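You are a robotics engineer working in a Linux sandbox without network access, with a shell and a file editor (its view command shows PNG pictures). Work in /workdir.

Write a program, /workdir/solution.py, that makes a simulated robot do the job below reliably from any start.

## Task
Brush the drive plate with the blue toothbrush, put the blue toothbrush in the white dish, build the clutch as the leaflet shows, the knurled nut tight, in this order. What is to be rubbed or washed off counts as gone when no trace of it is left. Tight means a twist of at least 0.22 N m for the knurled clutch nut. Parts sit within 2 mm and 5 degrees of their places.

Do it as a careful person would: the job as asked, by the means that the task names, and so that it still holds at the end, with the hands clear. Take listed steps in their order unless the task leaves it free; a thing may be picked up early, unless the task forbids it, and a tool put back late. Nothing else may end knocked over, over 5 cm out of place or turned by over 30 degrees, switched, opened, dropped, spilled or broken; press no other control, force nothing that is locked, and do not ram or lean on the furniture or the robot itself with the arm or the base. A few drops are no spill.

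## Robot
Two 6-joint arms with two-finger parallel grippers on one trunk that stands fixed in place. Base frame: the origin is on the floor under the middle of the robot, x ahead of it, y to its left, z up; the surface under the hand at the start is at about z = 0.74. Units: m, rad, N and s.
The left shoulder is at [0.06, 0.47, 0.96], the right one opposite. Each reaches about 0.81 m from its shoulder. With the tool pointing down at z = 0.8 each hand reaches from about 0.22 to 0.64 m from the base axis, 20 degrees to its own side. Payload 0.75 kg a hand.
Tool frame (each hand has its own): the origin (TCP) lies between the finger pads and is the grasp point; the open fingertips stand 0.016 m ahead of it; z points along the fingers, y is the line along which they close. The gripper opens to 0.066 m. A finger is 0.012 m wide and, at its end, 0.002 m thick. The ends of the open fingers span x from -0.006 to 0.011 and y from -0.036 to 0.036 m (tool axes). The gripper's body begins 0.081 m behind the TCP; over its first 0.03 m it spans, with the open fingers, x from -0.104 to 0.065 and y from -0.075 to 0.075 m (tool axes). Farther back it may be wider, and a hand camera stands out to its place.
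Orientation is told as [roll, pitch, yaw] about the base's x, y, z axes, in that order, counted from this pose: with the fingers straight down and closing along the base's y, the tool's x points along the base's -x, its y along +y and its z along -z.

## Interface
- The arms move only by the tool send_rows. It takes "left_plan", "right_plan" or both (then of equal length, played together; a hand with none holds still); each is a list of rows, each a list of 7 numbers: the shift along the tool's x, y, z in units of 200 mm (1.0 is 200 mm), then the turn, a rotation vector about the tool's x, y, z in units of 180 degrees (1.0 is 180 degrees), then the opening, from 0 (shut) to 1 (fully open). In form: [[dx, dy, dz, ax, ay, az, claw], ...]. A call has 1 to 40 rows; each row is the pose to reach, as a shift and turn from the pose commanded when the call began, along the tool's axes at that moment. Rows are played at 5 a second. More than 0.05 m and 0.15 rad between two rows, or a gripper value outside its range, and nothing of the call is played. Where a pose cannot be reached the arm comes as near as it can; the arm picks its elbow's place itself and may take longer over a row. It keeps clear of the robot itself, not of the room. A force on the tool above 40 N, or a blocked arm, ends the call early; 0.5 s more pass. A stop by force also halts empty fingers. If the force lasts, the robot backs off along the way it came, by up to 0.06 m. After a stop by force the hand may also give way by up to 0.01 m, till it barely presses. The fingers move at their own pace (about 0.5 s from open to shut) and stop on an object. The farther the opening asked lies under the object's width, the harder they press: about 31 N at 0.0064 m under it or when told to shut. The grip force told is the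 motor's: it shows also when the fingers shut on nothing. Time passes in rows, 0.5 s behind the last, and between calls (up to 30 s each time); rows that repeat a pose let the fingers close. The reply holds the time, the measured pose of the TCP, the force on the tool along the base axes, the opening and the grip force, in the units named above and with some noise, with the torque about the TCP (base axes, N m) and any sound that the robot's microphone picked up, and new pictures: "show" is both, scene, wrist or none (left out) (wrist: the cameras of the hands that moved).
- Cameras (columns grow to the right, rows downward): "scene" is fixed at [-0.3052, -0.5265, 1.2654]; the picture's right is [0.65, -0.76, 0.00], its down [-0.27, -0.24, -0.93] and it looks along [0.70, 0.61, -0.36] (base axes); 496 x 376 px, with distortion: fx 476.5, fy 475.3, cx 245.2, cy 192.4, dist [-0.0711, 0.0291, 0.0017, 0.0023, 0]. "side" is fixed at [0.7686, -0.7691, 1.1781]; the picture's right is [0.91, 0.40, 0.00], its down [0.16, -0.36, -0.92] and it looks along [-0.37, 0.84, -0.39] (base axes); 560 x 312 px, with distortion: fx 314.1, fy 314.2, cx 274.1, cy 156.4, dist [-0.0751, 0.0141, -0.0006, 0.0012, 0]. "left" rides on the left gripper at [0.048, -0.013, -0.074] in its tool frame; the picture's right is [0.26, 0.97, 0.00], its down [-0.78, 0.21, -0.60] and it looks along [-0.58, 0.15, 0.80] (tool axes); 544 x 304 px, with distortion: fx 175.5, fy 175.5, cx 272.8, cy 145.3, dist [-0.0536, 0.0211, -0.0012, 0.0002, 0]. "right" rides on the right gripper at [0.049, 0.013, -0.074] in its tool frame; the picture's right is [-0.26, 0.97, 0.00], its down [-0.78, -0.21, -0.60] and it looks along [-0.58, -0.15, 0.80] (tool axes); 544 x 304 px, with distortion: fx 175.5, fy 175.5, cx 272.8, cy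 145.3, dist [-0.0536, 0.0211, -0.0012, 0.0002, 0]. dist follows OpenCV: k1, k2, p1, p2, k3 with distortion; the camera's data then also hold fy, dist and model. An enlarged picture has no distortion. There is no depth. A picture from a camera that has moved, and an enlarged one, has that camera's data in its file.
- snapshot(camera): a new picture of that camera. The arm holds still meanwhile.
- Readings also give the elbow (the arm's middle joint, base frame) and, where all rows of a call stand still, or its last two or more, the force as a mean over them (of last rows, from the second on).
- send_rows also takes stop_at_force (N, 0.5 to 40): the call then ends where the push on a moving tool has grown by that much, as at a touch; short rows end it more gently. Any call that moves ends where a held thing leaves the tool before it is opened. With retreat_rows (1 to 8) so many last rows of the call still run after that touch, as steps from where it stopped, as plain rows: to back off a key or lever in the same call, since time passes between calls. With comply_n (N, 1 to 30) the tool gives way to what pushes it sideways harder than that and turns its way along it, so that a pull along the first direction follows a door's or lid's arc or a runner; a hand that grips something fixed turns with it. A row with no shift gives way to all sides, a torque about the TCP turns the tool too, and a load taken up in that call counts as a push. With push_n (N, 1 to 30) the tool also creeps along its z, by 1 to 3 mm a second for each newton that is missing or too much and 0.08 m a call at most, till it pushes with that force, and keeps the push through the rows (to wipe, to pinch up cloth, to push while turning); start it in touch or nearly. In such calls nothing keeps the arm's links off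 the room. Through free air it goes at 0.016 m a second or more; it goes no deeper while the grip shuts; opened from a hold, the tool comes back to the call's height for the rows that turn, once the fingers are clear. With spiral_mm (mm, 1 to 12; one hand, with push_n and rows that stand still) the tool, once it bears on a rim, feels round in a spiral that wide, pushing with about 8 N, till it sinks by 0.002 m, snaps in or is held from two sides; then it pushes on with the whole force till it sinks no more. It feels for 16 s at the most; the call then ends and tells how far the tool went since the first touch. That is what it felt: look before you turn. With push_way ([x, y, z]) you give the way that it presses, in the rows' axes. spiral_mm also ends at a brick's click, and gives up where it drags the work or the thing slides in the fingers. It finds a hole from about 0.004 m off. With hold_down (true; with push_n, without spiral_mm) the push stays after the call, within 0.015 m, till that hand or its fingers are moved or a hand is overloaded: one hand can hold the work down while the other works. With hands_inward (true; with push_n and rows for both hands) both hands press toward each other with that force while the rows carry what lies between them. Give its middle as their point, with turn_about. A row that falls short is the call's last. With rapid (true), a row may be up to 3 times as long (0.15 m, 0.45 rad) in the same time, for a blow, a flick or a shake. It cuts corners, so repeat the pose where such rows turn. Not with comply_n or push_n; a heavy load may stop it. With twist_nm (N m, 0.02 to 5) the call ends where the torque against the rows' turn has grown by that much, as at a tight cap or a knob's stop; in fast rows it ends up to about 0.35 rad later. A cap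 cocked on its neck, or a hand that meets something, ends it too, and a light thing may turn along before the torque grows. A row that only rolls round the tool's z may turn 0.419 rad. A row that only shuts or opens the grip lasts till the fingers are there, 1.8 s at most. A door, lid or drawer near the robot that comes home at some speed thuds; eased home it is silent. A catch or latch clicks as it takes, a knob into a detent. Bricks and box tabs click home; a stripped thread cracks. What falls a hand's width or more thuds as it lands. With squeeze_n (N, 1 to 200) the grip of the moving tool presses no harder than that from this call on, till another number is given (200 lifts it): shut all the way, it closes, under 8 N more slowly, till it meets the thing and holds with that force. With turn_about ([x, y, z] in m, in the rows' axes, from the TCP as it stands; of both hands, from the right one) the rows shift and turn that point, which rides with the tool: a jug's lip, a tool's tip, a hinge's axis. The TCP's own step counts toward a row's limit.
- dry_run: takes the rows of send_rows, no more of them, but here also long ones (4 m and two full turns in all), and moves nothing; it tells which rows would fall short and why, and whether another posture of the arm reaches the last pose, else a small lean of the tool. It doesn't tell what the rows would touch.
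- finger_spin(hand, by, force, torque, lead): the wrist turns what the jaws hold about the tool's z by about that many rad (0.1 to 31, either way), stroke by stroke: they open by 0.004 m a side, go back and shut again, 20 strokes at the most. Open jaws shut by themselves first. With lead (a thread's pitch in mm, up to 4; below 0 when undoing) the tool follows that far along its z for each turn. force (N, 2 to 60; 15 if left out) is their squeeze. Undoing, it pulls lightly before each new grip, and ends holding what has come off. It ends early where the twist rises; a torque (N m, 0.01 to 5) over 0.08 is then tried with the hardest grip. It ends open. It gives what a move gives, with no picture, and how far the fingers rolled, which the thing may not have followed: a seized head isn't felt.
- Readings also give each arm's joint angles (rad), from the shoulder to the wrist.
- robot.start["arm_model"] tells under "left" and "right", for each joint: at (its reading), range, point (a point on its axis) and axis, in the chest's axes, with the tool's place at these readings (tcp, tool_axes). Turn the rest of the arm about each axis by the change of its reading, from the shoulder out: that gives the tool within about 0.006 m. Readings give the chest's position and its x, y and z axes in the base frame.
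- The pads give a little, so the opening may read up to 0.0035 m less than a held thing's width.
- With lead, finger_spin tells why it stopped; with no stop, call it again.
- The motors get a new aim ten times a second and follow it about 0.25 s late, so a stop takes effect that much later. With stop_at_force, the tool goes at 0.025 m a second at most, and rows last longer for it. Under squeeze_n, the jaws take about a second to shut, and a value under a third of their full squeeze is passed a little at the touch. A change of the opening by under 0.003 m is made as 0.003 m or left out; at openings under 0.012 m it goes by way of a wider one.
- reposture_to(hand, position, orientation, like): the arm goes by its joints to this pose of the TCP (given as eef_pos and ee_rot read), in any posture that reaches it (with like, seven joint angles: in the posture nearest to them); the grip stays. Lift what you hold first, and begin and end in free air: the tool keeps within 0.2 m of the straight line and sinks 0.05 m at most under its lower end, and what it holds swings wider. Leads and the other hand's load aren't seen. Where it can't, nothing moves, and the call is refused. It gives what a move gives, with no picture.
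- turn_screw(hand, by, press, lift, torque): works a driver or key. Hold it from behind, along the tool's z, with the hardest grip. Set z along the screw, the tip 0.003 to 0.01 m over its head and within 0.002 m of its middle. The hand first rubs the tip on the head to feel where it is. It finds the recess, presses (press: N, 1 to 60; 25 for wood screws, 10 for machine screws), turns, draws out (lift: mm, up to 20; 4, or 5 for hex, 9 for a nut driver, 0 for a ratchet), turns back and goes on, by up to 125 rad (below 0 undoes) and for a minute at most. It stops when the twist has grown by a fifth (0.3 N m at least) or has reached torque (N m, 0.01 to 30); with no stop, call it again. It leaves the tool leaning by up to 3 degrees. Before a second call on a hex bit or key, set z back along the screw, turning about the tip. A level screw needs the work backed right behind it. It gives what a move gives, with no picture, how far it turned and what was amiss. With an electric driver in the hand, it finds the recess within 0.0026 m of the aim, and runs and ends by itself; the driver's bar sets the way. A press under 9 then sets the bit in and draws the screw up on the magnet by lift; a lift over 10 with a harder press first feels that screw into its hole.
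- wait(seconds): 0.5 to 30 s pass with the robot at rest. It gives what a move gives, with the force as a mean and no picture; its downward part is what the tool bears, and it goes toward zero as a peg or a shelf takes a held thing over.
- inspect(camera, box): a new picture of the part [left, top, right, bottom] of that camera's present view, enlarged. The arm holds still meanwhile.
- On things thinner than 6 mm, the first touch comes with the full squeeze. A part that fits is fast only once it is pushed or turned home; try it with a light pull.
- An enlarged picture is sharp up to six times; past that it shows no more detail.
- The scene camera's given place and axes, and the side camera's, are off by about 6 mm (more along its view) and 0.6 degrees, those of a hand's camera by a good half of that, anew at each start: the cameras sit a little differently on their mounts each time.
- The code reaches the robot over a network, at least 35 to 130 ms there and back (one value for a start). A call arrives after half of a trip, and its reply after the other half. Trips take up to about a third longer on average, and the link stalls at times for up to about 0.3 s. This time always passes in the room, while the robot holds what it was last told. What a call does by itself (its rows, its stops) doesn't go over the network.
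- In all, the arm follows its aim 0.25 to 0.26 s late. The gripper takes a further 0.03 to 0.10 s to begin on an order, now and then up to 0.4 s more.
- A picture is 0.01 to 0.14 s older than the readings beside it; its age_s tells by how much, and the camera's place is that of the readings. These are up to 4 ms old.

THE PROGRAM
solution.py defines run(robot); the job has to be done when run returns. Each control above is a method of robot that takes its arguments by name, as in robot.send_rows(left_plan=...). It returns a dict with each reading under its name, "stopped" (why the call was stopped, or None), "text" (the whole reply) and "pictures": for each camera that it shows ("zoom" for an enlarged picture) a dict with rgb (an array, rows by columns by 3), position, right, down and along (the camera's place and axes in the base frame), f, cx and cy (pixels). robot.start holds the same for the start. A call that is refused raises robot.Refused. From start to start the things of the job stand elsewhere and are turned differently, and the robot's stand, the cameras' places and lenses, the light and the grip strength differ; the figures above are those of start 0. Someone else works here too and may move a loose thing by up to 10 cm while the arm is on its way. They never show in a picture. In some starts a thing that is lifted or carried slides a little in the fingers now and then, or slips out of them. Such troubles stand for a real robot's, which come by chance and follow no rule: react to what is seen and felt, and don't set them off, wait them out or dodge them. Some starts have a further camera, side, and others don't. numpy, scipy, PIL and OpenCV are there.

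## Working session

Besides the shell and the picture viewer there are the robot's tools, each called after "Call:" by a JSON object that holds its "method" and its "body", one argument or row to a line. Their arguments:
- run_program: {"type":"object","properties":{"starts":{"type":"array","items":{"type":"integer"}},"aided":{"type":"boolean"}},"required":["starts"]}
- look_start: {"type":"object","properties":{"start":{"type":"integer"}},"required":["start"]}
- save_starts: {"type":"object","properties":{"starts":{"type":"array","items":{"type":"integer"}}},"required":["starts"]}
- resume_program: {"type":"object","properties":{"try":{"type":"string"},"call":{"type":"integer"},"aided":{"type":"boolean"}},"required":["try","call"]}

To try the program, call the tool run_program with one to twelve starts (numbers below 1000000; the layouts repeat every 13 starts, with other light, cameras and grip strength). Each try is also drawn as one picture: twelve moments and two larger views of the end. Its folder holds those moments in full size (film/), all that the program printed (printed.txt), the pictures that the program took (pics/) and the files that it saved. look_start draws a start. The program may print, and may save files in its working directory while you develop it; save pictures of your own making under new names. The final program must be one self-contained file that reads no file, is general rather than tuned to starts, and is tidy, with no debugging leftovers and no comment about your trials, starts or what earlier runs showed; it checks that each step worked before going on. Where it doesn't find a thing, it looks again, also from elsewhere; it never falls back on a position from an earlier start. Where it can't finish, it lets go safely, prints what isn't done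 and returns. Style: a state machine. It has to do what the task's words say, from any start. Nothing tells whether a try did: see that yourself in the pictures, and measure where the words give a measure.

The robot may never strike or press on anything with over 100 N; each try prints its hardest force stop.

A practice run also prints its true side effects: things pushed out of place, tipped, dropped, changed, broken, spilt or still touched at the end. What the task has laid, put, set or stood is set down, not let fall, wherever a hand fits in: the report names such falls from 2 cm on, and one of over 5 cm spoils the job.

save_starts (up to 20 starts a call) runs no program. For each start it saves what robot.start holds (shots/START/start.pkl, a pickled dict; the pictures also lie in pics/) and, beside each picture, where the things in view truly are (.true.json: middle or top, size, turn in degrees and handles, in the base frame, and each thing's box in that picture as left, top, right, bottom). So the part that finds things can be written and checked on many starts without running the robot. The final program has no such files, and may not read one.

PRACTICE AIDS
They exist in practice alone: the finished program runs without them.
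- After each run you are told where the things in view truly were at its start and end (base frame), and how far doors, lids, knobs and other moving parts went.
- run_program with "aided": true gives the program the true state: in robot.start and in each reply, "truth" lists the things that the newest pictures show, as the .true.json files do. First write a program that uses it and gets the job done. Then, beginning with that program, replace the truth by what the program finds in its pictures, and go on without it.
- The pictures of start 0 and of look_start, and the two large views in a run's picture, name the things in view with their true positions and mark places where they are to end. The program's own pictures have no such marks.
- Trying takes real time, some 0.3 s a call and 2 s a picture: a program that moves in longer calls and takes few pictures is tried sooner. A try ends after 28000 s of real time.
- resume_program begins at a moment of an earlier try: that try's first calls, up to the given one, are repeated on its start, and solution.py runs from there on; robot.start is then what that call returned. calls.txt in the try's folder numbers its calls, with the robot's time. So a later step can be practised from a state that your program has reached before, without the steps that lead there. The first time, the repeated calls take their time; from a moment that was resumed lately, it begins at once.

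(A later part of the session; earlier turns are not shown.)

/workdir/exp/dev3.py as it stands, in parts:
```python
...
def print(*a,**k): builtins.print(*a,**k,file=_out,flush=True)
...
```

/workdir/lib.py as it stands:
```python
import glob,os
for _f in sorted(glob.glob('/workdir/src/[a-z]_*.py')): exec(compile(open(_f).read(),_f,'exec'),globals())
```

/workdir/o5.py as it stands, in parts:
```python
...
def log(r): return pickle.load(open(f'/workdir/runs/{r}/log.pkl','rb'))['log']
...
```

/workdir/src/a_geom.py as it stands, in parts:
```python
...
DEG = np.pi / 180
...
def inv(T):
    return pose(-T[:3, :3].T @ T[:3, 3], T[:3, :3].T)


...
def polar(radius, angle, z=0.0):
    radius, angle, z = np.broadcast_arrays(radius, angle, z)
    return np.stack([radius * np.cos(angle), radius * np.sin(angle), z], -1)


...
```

```bash
cd /workdir && sed -n '22,200p' runs/023_start2/out.txt | cut -c1-260; cat > /tmp/f.py <<'E'
from o5 import *
for run in ('023_start2','024_start104','024_start111','024_start109'):
  print(run)
  for k,e in enumerate(log(run)):
    if e['tag'].startswith('hold_tooth') and e.get('truth'):
        t=e['truth']; t=t if isinstance(t,list) else t['things']; b=[x for x in t if 'tooth' in x['name']]
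        tool=e['cam']@inv(e['M']); h=np.arctan2(-tool[0,1],tool[1,1]); tilt=np.arcsin(tool[:3,2]@polar(1,h))
        if b: print('  ',k,'hand tilt %.1f'%(tilt/DEG),'truth tilt',b[0]['tilt'],'sum %.0f'%(180-b[0]['tilt']+tilt/DEG),'w%.1f'%(e['width']*1e3))
E
PYTHONPATH=. python3 /tmp/f.py; grep -n SCRUBBING bak/src_ctx8/*.py | head -3
```

```text
  take [1.2  1.45 1.47] [-4.6 -3.7  1.5] w32.0
  take [-0.02 -0.46 -0.08] [-3.3 -3.3  1.9] w32.0
  closed [0.48 1.27 0.17] [0.2 1.1 0.7] w11.4
  17 hold toothbrush 0.59 0.79 40 [-0.32  0.66  0.96 -0.06  1.14 -0.17] w11.4
  18 hold toothbrush 0.56 0.80 40 [-0.08  0.14 -1.06 -0.03 -0.48  0.09] w11.4
  19 sight drive plate 0.40 0.62 162 [ 0.56  0.31 -0.77  0.09 -0.06 -0.08] 
 SEE ([0.371, 0.003, 0.757], -89.0) 190.7
rub -42 0 20 0 plate angle -35 t19 h   0 s0.434 0.758831652568746
    3.2:2.1/0.6 2.4:0.9/-1.9 1.6:0.2/0.3 0.8:-0.3/9.1 0.8:-0.9/9.9
  20 hold toothbrush 0.36 0.77 39 [-1.58  0.16 -4.69  0.01 -3.69 -0.74] w11.2
  21 sight drive plate 0.27 0.70 188 [5.71 9.49 0.04 0.   0.03 7.8 ] 
 SEE ([0.381, -0.002, 0.757], -81.0) 223.1
rub -42 0 20 0 plate angle -44 t15 h   1 s0.450 0.355462013209856
    3.2:1.0/-0.5 2.4:1.0/-0.1 1.6:0.5/-0.6 0.8:0.1/-1.2 0.0:-0.6/-1.6 -0.8:-0.9/-3.2 -1.6:-1.4/4.8 -1.6:-1.7/3.0 -2.4:-1.8/6.0 -2.4:-1.7/6.9 -2.4:-1.6/4.5
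  22 hold toothbrush 0.36 0.71 37 [ 1.56 -0.64 -3.67  0.01 -3.12  0.01] w11.2
  23 sight drive plate 0.36 0.71 178 [ 4.62 -0.73 -0.02 -0.02  0.02  2.16] 
 SEE ([0.381, -0.007, 0.757], -79.0) 281.6
rub -42 0 20 0 plate angle -46 t12 h   1 s0.456 0.17340740083026035
    3.2:-0.5/0.1 2.4:-0.7/0.6 1.6:-0.9/-0.3 0.8:-1.5/1.3 0.0:-1.8/3.4 -0.8:-2.3/8.7 -0.8:-2.5/6.5 -0.8:-2.1/8.2 -0.8:-2.5/6.3 -0.8:-2.3/5.6 -0.8:-2.3/6.5
  24 hold toothbrush 0.39 0.83 42 [ 1.14 -0.48 -4.32  0.05 -3.32 -0.28] w11.2
  25 sight drive plate 0.32 0.69 168 [ 7.13 -3.85 -0.05 -0.04  0.03  1.64] 
 SEE ([0.379, -0.015, 0.757], -77.0) 333.0
rub -30 28 16 -20 plate angle -91 t 9 h -23 s0.477 0.033457980305450115
    3.2:1.1/-1.0 2.4:0.3/0.8 1.6:-0.4/1.5 0.8:-0.8/-0.3 0.0:-2.0/0.7 -0.8:-2.1/2.9 -1.6:-2.7/5.0 -1.6:-2.7/5.4 -1.6:-2.9/4.8 -1.6:-2.9/4.5
  26 hold toothbrush 0.42 0.71 36 [ 0.75 -0.28 -3.32  0.14 -2.48 -0.2 ] w11.0
  27 sight drive plate 0.36 0.74 211 [3.21 7.44 0.2  0.02 0.04 6.14] 
 SEE ([0.387, -0.016, 0.757], -71.0) 380.3
rub -30 -28 16 20 plate angle -12 t 7 h  25 s0.489 0.030433387081557694
    3.2:0.8/-0.2 2.4:-2.2/-0.1 1.6:-2.3/-0.8 0.8:-2.6/-0.8 0.0:-3.0/-2.0 -0.8:-2.6/0.2 -1.6:-3.4/12.8 -1.6:-3.2/6.9 -1.6:-3.3/7.7 -1.6:-3.9/11.5
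  28 hold toothbrush 0.47 0.75 38 [ 0.14 -0.33 -2.38  0.03 -1.86 -0.14] w11.0
  29 sight drive plate 0.28 0.70 183 [-5.41 -1.76 -0.52  0.02 -0.03 -3.92] 
 SEE ([0.383, -0.011, 0.757], -75.0) 425.1
rub 0 42 20 -20 plate angle -140 t 5 h -24 s0.527 0.021402467110013666
    3.2:-0.9/1.2 2.4:-1.5/2.6 1.6:-2.9/3.6 0.8:-2.9/3.8 0.0:-2.7/8.3
    radial [18.95 41.21 -0.93] [-3.8 -5.5  0.8]
    radial [18.67 42.03 -2.19] [-4.  -6.2  0.9]
    radial [19.18 41.8  -1.64] [-3.8 -6.  -0.1]
    radial [19.39 42.11 -1.54] [-4.7 -5.9  0.8]
  30 hold toothbrush 0.48 0.76 39 [ 0.65 -0.72 -1.57  0.01 -1.27  0.29] w11.0
  31 sight drive plate 0.48 0.71 190 [-0.17  0.08  0.3   0.    0.04 -0.04] 
 SEE ([0.383, -0.011, 0.757], -75.0) 466.4
rub 0 -42 20 20 plate angle 40 t 4 h  26 s0.531 0.025015515009270017
    3.2:0.6/0.5 2.4:-0.7/-0.7 1.6:-0.9/0.8 0.8:-2.1/-1.1 0.0:-3.3/-0.4 -0.8:-3.2/-0.4 -1.6:-3.5/-0.5 -2.4:-3.6/7.0
    radial [ 19.24 -41.36  -2.82] [-4.6 -5.9  1.3]
    radial [ 19.15 -41.58  -3.22] [-5.2 -5.6  1.2]
    radial [ 18.59 -41.43  -1.83] [-4.1 -5.3  0.9]
    radial [ 18.98 -41.83  -3.51] [-5.2 -6.4  1.6]
  32 hold toothbrush 0.51 0.81 42 [ 0.76 -0.79 -1.62 -0.04 -1.57  0.05] w11.0
  33 sight drive plate 0.49 0.71 187 [-0.25  0.09 -0.02 -0.   -0.01  0.01] 
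 SEE ([0.383, -0.011, 0.757], -75.0) 519.9
rub 40 0 20 80 plate angle 130 t 2 h  83 s0.594 inf
rub 30 28 16 -40 plate angle 173 t 2 h -43 s0.570 0.15360656605669268
    3.2:0.0/0.4 2.4:0.0/-0.6 1.6:-2.2/-0.5 0.8:-1.5/1.0 0.0:-3.1/2.3 -0.8:-3.1/2.5 -1.6:-3.6/8.4 -1.6:-2.8/0.5 -2.4:-3.7/1.6 -3.2:-3.8/1.4 -4.0:-3.7/4.4 -4.0:-3.8/3.2 -4.8:-3.5/12.3 -4.8:-3.8/7.0
  34 hold toothbrush 0.48 0.85 45 [ 0.22 -0.15 -2.43 -0.01 -2.01  0.08] w11.0
  35 sight drive plate 0.41 0.71 190 [-1.71 -0.84 -0.11  0.04  0.01  0.9 ] 
 SEE ([0.382, -0.01, 0.757], -74.0) 581.3
rub 30 -28 16 40 plate angle 86 t 0 h  45 s0.575 0.24797956267131327
    3.2:0.7/-1.4 2.4:0.1/-0.3 1.6:-3.1/2.3 0.8:-3.9/2.1 0.0:-3.7/0.4 -0.8:-3.5/4.3 -0.8:-3.7/2.8 -1.6:-3.9/8.7 -1.6:-3.5/2.8 -2.4:-3.8/3.9 -3.2:-3.8/1.6 -4.0:-3.7/6.6 -4.0:-3.4/11.6
  36 hold toothbrush 0.48 0.83 44 [-0.46 -0.3  -1.81 -0.01 -1.56 -0.01] w11.0
  37 sight drive plate 0.37 0.75 203 [ 3.47  3.47  0.31  0.12  0.03 -1.28] 
 SEE ([0.386, -0.012, 0.757], -75.0) 643.3
put t 8 h -17 s0.508
[0.84 1.74 0.98] [ 0.8 -0.1  2. ] [{'name': 'blue toothbrush', 'centre': [0.499, -0.279, 0.75], 'size': [0.19, 0.016, 0.015], 'yaw': 4.0, 'tilt': 175, 'foot_top_z': [0.735, 0.765]}]
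[{'name': 'blue toothbrush', 'centre': [0.499, -0.279, 0.748], 'size': [0.19, 0.016, 0.015], 'yaw': 4.0, 'tilt': 176, 'foot_top_z': [0.735, 0.762]}]
  39 sight drive plate 0.60 0.81 278 [-0.34  0.05  1.27 -0.03 -0.23 -0.03] 
  40 sight drive plate 0.57 0.76 246 [-0.59  0.15 -0.02  0.12  0.05  0.03] 
  41 sight drive plate 0.61 0.83 287 [ 0.2  -0.46 -0.27 -0.07 -0.25 -0.12] 
  42 sight drive plate 0.53 0.65 207 [-0.28 -0.26  0.58  0.19 -0.05 -0.  ] 
  43 sight drive plate 0.59 0.80 268 [ 0.3   0.1  -0.33 -0.02 -0.2   0.02] 
bak/src_ctx8/j_plan.py:69:SCRUBBING = pose(axes=rot([0, 12 * DEG, 0])) @ pose(-BRUSH_TOE)     # the brush, from its bristles' tip
bak/src_ctx8/j_plan.py:132:        return sum(hand.strain(face @ flat(*polar(42 * MM, angle), aside) @ SCRUBBING @ grasp)
bak/src_ctx8/j_plan.py:143:            T = flat(*toe, home + aside * DEG) @ SCRUBBING @ hand.graspTraceback (most recent call last):
  File "/tmp/f.py", line 1, in <module>
    from o5 import *
  File "/workdir/o5.py", line 1, in <module>
    from lib import *
  File "/workdir/lib.py", line 2, in <module>
    for _f in sorted(glob.glob('/workdir/src/[a-z]_*.py')): exec(compile(open(_f).read(),_f,'exec'),globals())
                                                            ~~~~^^^^^^^^^^^^^^^^^^^^^^^^^^^^^^^^^^^^^^^^^^^^^^
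  File "/workdir/src/a_geom.py", line 11, in <module>
    import cv2
ModuleNotFoundError: No module named 'cv2'
```

```bash
cd /workdir; ls; wc -l src/*
```

```text
a1.py
a2.py
a3.py
a4.py
a5.py
b1.py
b2.py
bak
base0.py
bundle.py
data.py
devshapes.py
ed.py
exp
fit1.pkl
fit2.pkl
fit3.pkl
fit4.pkl
fit5.pkl
lay.py
lg.sh
lib.py
mk.py
mock.py
mockall.sh
mont.py
o1.py
o2.py
o3.py
o4.py
o5.py
o6.py
o7.py
o8.py
o9.py
old
ortho.py
out.txt
p1.py
p2.py
p3.py
pics
pl1.py
pred.pkl
q1.py
r1.py
r2.py
r3.py
r4.py
r5.py
runs
s1.py
s2.py
s3.py
s4.py
s5.py
shots
solution.py
src
start0
t1.py
t2.py
t3.py
t4.py
t5.py
t6.py
v
w1.py
    94 src/a_geom.py
    50 src/b_kin.py
   100 src/c_shape.py
   195 src/d_parts.py
   178 src/e_view.py
    67 src/f_hand.py
   209 src/g_arm.py
   111 src/h_map.py
   138 src/i_a_world.py
   153 src/i_b_chart.py
   187 src/j_plan.py
   294 src/k_hand.py
   104 src/l_team.py
   450 src/m_job.py
  2330 total
```

```bash
cd /workdir; cat src/a_geom.py src/b_kin.py src/c_shape.py src/d_parts.py
```

```text
"""Brush the drive plate, put the toothbrush in its dish and build the clutch.

The hands' cameras find the things by fitting their known shapes to the pictures, and the same
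fits correct the arms' readings. The right hand brushes and the left hand builds. The class Job,
at the end of this file, is the state machine.
"""

from functools import cache
from itertools import product

import cv2
import numpy as np
from scipy.spatial import cKDTree
from scipy.spatial.transform import Rotation

MM = 1e-3
DEG = np.pi / 180
UP = np.array([0.0, 0.0, 1.0])
FINGERS_DOWN = np.diag([-1.0, 1.0, -1.0])


# ----------------------------------------------------------------------------- poses

def rot(vector):
    return cv2.Rodrigues(np.asarray(vector, float))[0]


def rotvec(matrix):
    return Rotation.from_matrix(matrix[:3, :3]).as_rotvec()


def pose(place=(0, 0, 0), axes=None):
    T = np.eye(4)
    T[:3, 3] = place
    if axes is not None:
        T[:3, :3] = axes
    return T


def flat(x, y, z, yaw=0.0):
    return pose((x, y, z), rot(UP * yaw))


def inv(T):
    return pose(-T[:3, :3].T @ T[:3, 3], T[:3, :3].T)


def move(T, points):
    return np.asarray(points) @ T[:3, :3].T + T[:3, 3]


def shifted(T, shift):
    return pose(T[:3, 3] + shift, T[:3, :3])


def nudge(step):
    """The pose that shifts by step[:3] and turns by step[3:]."""
    return pose(step[:3], rot(step[3:]))


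def step_of(T):
    return np.r_[T[:3, 3], rotvec(T)]


def carry(T):
    """The matrix that takes a small step from the frame T to the frame that T is given in."""
    R = T[:3, :3]
    return np.block([[R, np.cross(T[:3, 3], R.T).T], [np.zeros((3, 3)), R]])


def yaw_of(T):
    return np.arctan2(T[1, 0], T[0, 0])


def tilt_of(T):
    return np.arccos(np.clip(abs(T[2, 2]), 0, 1))


def wrap(angle, period=2 * np.pi):
    return (angle + period / 2) % period - period / 2


def unit(v):
    return v / np.maximum(np.linalg.norm(v, axis=-1, keepdims=True), 1e-12)


def polar(radius, angle, z=0.0):
    radius, angle, z = np.broadcast_arrays(radius, angle, z)
    return np.stack([radius * np.cos(angle), radius * np.sin(angle), z], -1)


def length(v):
    return float(np.linalg.norm(v))


# ----------------------------------------------------------------------------- kinematics

class Chain:
    """The joints of one arm, from the model that the robot gives of itself."""

    JOINTS = [0, 1, 3, 4, 5, 6]

    def __init__(self, model, chest):
        at = np.array(model["at"])[self.JOINTS]
        self.limits = np.array(model["range"])[self.JOINTS]
        self.axes = unit(np.array(model["axis"])[self.JOINTS])
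        self.points = np.array(model["point"])[self.JOINTS] + chest
        self.tool = pose(np.array(model["tcp"]) + chest,
                         Rotation.from_matrix(np.array(model["tool_axes"]).T).as_matrix())
        self.tool, self.points, self.axes = self.forward(-at)
        self.shoulder = self.points[1]
        self.upper = self.points[2] - self.shoulder
        self.fore = length(self.points[4] - self.points[2])
        self.hand = length(self.tool[:3, 3] - self.points[4])

    def forward(self, q):
        """The tool's pose, and a point on and the axis of each joint."""
        T, points, axes = np.eye(4), [], []
        for angle, point, axis in zip(q, self.points, self.axes):
            points.append(move(T, point))
            axes.append(T[:3, :3] @ axis)
            R = rot(axis * angle)
            T = T @ pose(point - R @ point, R)
        return T @ self.tool, np.array(points), np.array(axes)

    def stretch(self, T):
        """The wrist's distance from the shoulder."""
        return length(T[:3, 3] - self.hand * T[:3, 2] - self.shoulder)

    def inverse(self, T):
        """The joint angles for a pose, with the elbow up and the wrist bent down."""
        w = T[:3, 3] - self.hand * T[:3, 2] - self.shoulder
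        a, b, d = length(self.upper), self.fore, length(w)
        bend = np.arccos(np.clip((d * d - a * a - b * b) / (2 * a * b), -1, 1))
        lean = np.arctan2(self.upper[0], self.upper[2])
        aim = np.arctan2(np.hypot(w[0], w[1]), w[2])
        swing = np.arctan2(w[1], w[0])
        pitch = aim - np.arctan2(b * np.sin(bend), a + b * np.cos(bend)) - lean
        forearm = rot(UP * swing) @ rot([0, pitch + bend + lean, 0])
        M = forearm.T @ T[:3, :3] @ self.tool[:3, :3].T
        q = np.array([swing, pitch, bend + lean, np.arctan2(M[1, 2], M[0, 2]),
                      np.arccos(np.clip(M[2, 2], -1, 1)), np.arctan2(M[2, 1], -M[2, 0])])
        return q * np.sign(self.axes[np.arange(6), [2, 1, 1, 2, 1, 2]])


# ----------------------------------------------------------------------------- shapes

class Shape:
    """The edges and the solid bulk of a part. It is built in mm and used in m."""

    def __init__(self, period=0.0):
        self.period = period            # turn after which it looks the same; 0 if round
        self.rows = np.zeros((0, 11))   # point, tangent, side it is seen from, weight, plain side
        self.walls = []                 # radius, bottom, top: outlines that follow the eye
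        self.solids = []                # bore, radius, bottom, top
        self.blocks = []                # lowest and highest corner

    def add(self, points, tangents, side=(0, 0, 0), weight=1.0, plain=0):
        points = np.asarray(points, float) * MM
        columns = [np.broadcast_to(c, points.shape) for c in (points, tangents, side)]
        columns.append(np.tile([weight, plain], (len(points), 1)))
        self.rows = np.r_[self.rows, np.hstack(columns)]

    def ring(self, radius, z, count, side=0, centre=(0, 0, 0), gaps=None, weight=1.0, plain=0):
        """A circle. side: +1 if seen only from outside, -1 if only from across its middle.
        gaps: (number, first angle, width) of the stretches left out.
        plain: +1 if the picture is plain just outside of it, -1 if just inside."""
        angle = (np.arange(count) + 0.5) * 2 * np.pi / count
        if gaps:
            angle = angle[np.abs(wrap(angle - gaps[1], 2 * np.pi / gaps[0])) * radius > gaps[2] / 2]
        self.add(polar(radius, angle, z) + centre, polar(1, angle + np.pi / 2),
                 side * polar(1, angle), weight, plain)

    def line(self, start, end, count, side=(0, 0, 0), turns=(0.0,), weight=1.0, plain=0):
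        start, end = np.array(start, float), np.array(end, float)
        points = start + np.outer((np.arange(count) + 0.5) / count, end - start)
        for turn in turns:
            R = rot(UP * turn)
            self.add(points @ R.T, R @ unit(end - start), R @ np.array(side, float), weight, plain)

    def body(self, bore, radius, bottom, top, wall=0):
        self.solids.append(np.array([bore, radius, bottom, top]) * MM)
        if wall:
            self.walls.append((radius * MM, bottom * MM, top * MM, wall))

    def block(self, low, high):
        self.blocks.append(np.array([low, high]) * MM)

    def distance(self, points):
        """How far each point is from the bulk; below 0 inside."""
        radius, z = np.hypot(points[:, 0], points[:, 1]), points[:, 2]
        beyond = [np.c_[radius - outer, bore - radius if bore else -z, np.maximum(z - top, bottom - z)]
                  for bore, outer, bottom, top in self.solids]
        beyond = np.array(beyond + [np.maximum(low - points, points - high) for low, high in self.blocks])
        return np.min(np.linalg.norm(beyond.clip(0), axis=2) + beyond.max(2).clip(None, 0), 0)

    def hull(self):
        """Points on the rims and edges of the bulk, and on its axis."""
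        rims = [np.vstack([polar(radius, spokes(16), z), UP * z])
                for _, radius, *levels in self.solids for z in levels]
        for low, high in self.blocks:
            ticks = [np.linspace(a, b, 2 + int((b - a) / 0.015)) for a, b in zip(low, high)]
            rims.append(np.stack(np.meshgrid(*ticks), -1).reshape(-1, 3))
        return np.vstack(rims)

    def edges(self, eye):
        """The edges' points, tangents, weights (0 where hidden from the eye) and plain sides."""
        rows = [self.rows]
        for radius, bottom, top, count in self.walls:
            across = np.arccos(min(1.0, radius / max(length(eye[:2]), 1e-6)))
            steep = across < 0.3
            for sign in (-1, 1):
                z = bottom + (top - bottom) * (np.arange(count) + 0.5) / count
                wall = np.zeros((count, 11))
                wall[:, :3] = polar(radius, np.arctan2(eye[1], eye[0]) + sign * across, z)
                wall[:, 5], wall[:, 9] = 1.0, 0.0 if steep else 1.0
                rows.append(wall)
        rows = np.vstack(rows)
        points = rows[:, :3]
        shown = (np.sum((eye - points) * rows[:, 6:9], 1) >= 0) & ~self.hides(points, eye)
        return points, rows[:, 3:6], rows[:, 9] * shown, rows[:, 10]

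    def hides(self, points, eye, grown=-0.25 * MM):
        """Whether the bulk stands between each point and the eye."""
        ray = eye - points
        ray[:, 2] = np.where(np.abs(ray[:, 2]) < 1e-9, 1e-9, ray[:, 2])
        nearest = -np.sum(points[:, :2] * ray[:, :2], 1) / (np.sum(ray[:, :2] ** 2, 1) + 1e-12)
        hidden = np.zeros(len(points), bool)

        def radius_at(t):
            return np.linalg.norm(points[:, :2] + t[:, None] * ray[:, :2], axis=1)

        for bore, radius, bottom, top in self.solids:
            a = (bottom - grown - points[:, 2]) / ray[:, 2]
            b = (top + grown - points[:, 2]) / ray[:, 2]
            enter, leave = np.maximum(np.minimum(a, b), 0), np.minimum(np.maximum(a, b), 1)
            hidden |= ((enter < leave) & (radius_at(np.clip(nearest, enter, leave)) < radius + grown)
                       & (np.maximum(radius_at(enter), radius_at(leave)) > bore - grown))
        return hidden


def spokes(count, first=0.0):
    return first + np.arange(count) * 2 * np.pi / count


# ----------------------------------------------------------------------------- the parts

TABLE = 0.74
PLATFORM = (0.18, 0.835)        # the front and the top of the platform that the arms stand on
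REST = 14 * MM                  # height of the wooden rests under the discs
KEY = -np.pi / 2                # where the jig's key points
FACE = 6.15 * MM                # height of the drive plate's face
HOLES = polar(38.04, spokes(7, -4.0 * DEG)) * MM        # the spring holes, from the keyway on


def jig_shape():
    s, sides, notches = Shape(2 * np.pi), spokes(4), spokes(6, KEY)
    s.line((69.15, -65, 10.2), (69.15, 65, 10.2), 24, (-1, 0, 0), sides)
    s.line((69.15, -65, 0), (69.15, 65, 0), 24, (1, 0, 0), sides)
    for side in sides:
        s.ring(5.25, 14.9, 12, -1, polar(83.35, side + np.pi / 4))
    s.ring(51.3, 45.8, 120, -1)
    s.ring(51.3, 40.2, 120, 1)
    s.ring(29.55, 54.65, 90, -1, gaps=(6, KEY, 9.2))
    s.ring(29.55, 45.8, 90, 1, gaps=(6, KEY, 9.2))
    s.line((25.4, -3, 54.65), (25.4, 3, 54.65), 3, (-1, 0, 0), notches)
    for sign in (1, -1):
        s.line((25.9, 4.1 * sign, 53.65), (28.9, 4.1 * sign, 53.65), 2, (0, sign, 0), notches)
        s.line((29.25, 4.1 * sign, 46.8), (29.25, 4.1 * sign, 52.6), 3, (1, 0, 0), notches)
        s.line((1.6 * sign, -10, 55.6), (1.6 * sign, -10, 66), 4)
    s.ring(7.85, 54.65, 20, 1)
    s.ring(4.95, 102.5, 20)
    s.block((-70, -70, 0), (70, 70, 15))
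    s.body(0, 23.2, 10, 40.2)
    s.body(0, 51.3, 40.2, 45.8)
    s.body(0, 29.1, 45.8, 54.65)
    s.body(0, 7.85, 54.65, 88.5, 10)
    s.body(0, 5.85, 88.5, 102.5, 4)
    return s


def friction_shape():
    s, tabs = Shape(np.pi / 4), spokes(8)
    s.ring(49.45, 3.45, 128)
    s.ring(30.8, 3.45, 96)
    s.line((54.45, -5, 2.6), (54.45, 5, 2.6), 4, (-1, 0, 0), tabs)
    for sign in (1, -1):
        s.line((50.5, 5.95 * sign, 2.6), (54, 5.95 * sign, 2.6), 2, (0, -sign, 0), tabs)
    s.body(30.8, 49.45, 0, 3.45)
    return s


def steel_shape():
    s, teeth = Shape(np.pi / 3), spokes(6)
    s.ring(50, 2.05, 128)
    s.ring(50, 0.5, 128, 1)
    s.ring(30.35, 2.05, 96, gaps=(6, 0, 8.2))
    s.ring(30.35, 0.5, 96, -1, gaps=(6, 0, 8.2))
    s.line((26.65, -2.6, 2.05), (26.65, 2.6, 2.05), 3, turns=teeth)
    for sign in (1, -1):
        s.line((27.1, 3.1 * sign, 2.05), (29.6, 3.1 * sign, 2.05), 2, (0, -sign, 0), teeth)
    s.body(30.35, 50, 0.5, 2.05)
    return s


def plate_shape():
    s, tabs = Shape(2 * np.pi), spokes(8, 16.3 * DEG)
    s.ring(56.85, 6.15, 128, gaps=(8, tabs[0], 17), plain=1)
    s.line((61.2, -5.9, 6.95), (61.2, 5.9, 6.95), 4, (-1, 0, 0), tabs)
    s.line((55.2, -5.9, 6.95), (55.2, 5.9, 6.95), 4, turns=tabs, plain=1)
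    for sign in (1, -1):
        s.line((56.2, 6.9 * sign, 6.95), (60.7, 6.9 * sign, 6.95), 3, (0, -sign, 0), tabs)
    for hole in HOLES:
        s.ring(6.2, 6.15, 20, 0, hole / MM, plain=-1)
    s.ring(2.45, 6.15, 12, 0, polar(49.8, 176.3 * DEG), plain=-1)
    s.ring(9.8, 34.25, 30, gaps=(1, 0, 7), plain=-1)
    s.body(9.8, 14.2, 6.15, 34.25)
    s.body(9.8, 56.85, 3, 6.15)
    s.body(9.8, 19, 6.15, 8)
    return s


def cover_shape():
    s = Shape()
    s.ring(46.55, 3.0, 128, -1)
    s.ring(46.55, 0.85, 128, 1)
    s.ring(20.6, 12.8, 64)
    s.ring(20.6, 3.0, 64, 1)
    s.ring(14.2, 12.8, 48)
    s.body(14.2, 46.55, 0.85, 3.0)
    s.body(14.2, 20.6, 3.0, 12.8, 3)
    return s


def nut_shape():
    s = Shape()
    s.ring(17.5, 14.5, 80, weight=0.5)
    s.ring(17.5, 0.5, 80, 1, weight=0.5)
    s.ring(6.2, 14.5, 40)
    s.body(6.2, 17.5, 0.5, 14.5, 6)
    return s


def spring_shape():
    s = Shape()
    s.ring(5.72, 22.1, 40, -1)
    s.ring(5.72, 0.5, 40, 1)
    s.ring(3.85, 22.1, 30)
    s.body(3.85, 5.76, 0.5, 22.1, 12)
    return s


def brush_shape():
    """The brush as it lies on its rest: the head toward +x, the bristles down."""
    s = Shape(2 * np.pi)
    side = [(-95, 0), (-93.5, 4), (-88, 6.8), (-60, 6.7), (-20, 5.7), (-3, 5.8), (28, 3.1), (39, 3.1),
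            (51, 6.2), (84, 5.9), (92.5, 3.6), (95, 0)]
    for (a, u), (b, v) in zip(side, side[1:]):
        for sign in (1, -1):
            s.line((a, u * sign, 20 - 0.022 * a), (b, v * sign, 20 - 0.022 * b), 2 + int((b - a) / 3))
    s.block((-95, -7, 19), (-25, 7, 28))
    s.block((-25, -6, 16), (45, 6, 25))
    s.block((45, -6, 4.5), (89, 6, 20))
    s.block((89, -4, 14), (95, 4, 19))
    return s


def brush_rest_shape():
    s = Shape(np.pi)
    for x in (-42.5, 42.5):
        for sign in (1, -1):
            s.line((x + 4.8 * sign, -20, 16), (x + 4.8 * sign, 20, 16), 10)
            s.line((x - 4, 20 * sign, 16), (x + 4, 20 * sign, 16), 3)
    s.block((-48, -20, 0), (48, 20, 16))
    return s


def disc_rest_shape():
    s, both = Shape(np.pi), spokes(2)
    for y in (24, 32):
        s.line((-50, y, 14), (50, y, 14), 40, turns=both)
    s.line((50, 24, 14), (50, 32, 14), 4, turns=both)
    s.line((10, -22, 4), (10, 22, 4), 18, turns=both)
    s.block((-50, 24, 0), (50, 32, 14))
    s.block((-50, -32, 0), (50, -24, 14))
    s.block((-10, -24, 0), (10, 24, 4))
    return s


def dish_shape():
    s, both = Shape(np.pi), spokes(2)
    s.line((-108, 50, 19), (108, 50, 19), 60, turns=both)
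    s.line((120, -38, 19), (120, 38, 19), 24, turns=both)
    s.block((-120, -50, 0), (120, 50, 4))
    for sign in (1, -1):
        s.block((-120, 47.5 * sign - 2.5, 0), (120, 47.5 * sign + 2.5, 20))
        s.block((117.5 * sign - 2.5, -50, 0), (117.5 * sign + 2.5, 50, 20))
    return s


def leaflet_shape():
    """The board, from the middle of its lower edge."""
    s = Shape(2 * np.pi)
    s.block((0, -215, 0), (15, 215, 300))
    return s


def clutch_shape():
    """The room that the finished clutch takes up on the jig."""
    s = Shape()
    for radius, top in ((61, 60), (47, 81), (21, 91)):
        s.body(0, radius, 45, top)
    return s


class Kind:
    """A sort of thing: its shape, how many the job has, and the upright cylinder that holds it."""

    def __init__(self, name, shape, count=1):
        self.name, self.shape, self.count, self.points = name, shape, count, shape.hull()
        self.radius = np.linalg.norm(self.points[:, :2], axis=1).max()
        self.height = self.points[:, 2].max()


JIG = Kind("jig", jig_shape())
FRICTION = Kind("friction disc", friction_shape(), 2)
STEEL = Kind("steel disc", steel_shape())
PLATE = Kind("drive plate", plate_shape())
COVER = Kind("spring cover", cover_shape())
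NUT = Kind("knurled nut", nut_shape())
SPRING = Kind("spring", spring_shape(), 7)
BRUSH = Kind("toothbrush", brush_shape())
BRUSH_REST = Kind("brush rest", brush_rest_shape())
DISC_REST = Kind("disc rest", disc_rest_shape(), 3)
DISH = Kind("dish", dish_shape())
LEAFLET = Kind("leaflet", leaflet_shape())
CLUTCH = Kind("clutch", clutch_shape())
DISCS = (FRICTION, STEEL)
LANDMARKS = (JIG, PLATE, FRICTION, STEEL, COVER)        # large and sharp enough to calibrate on
```

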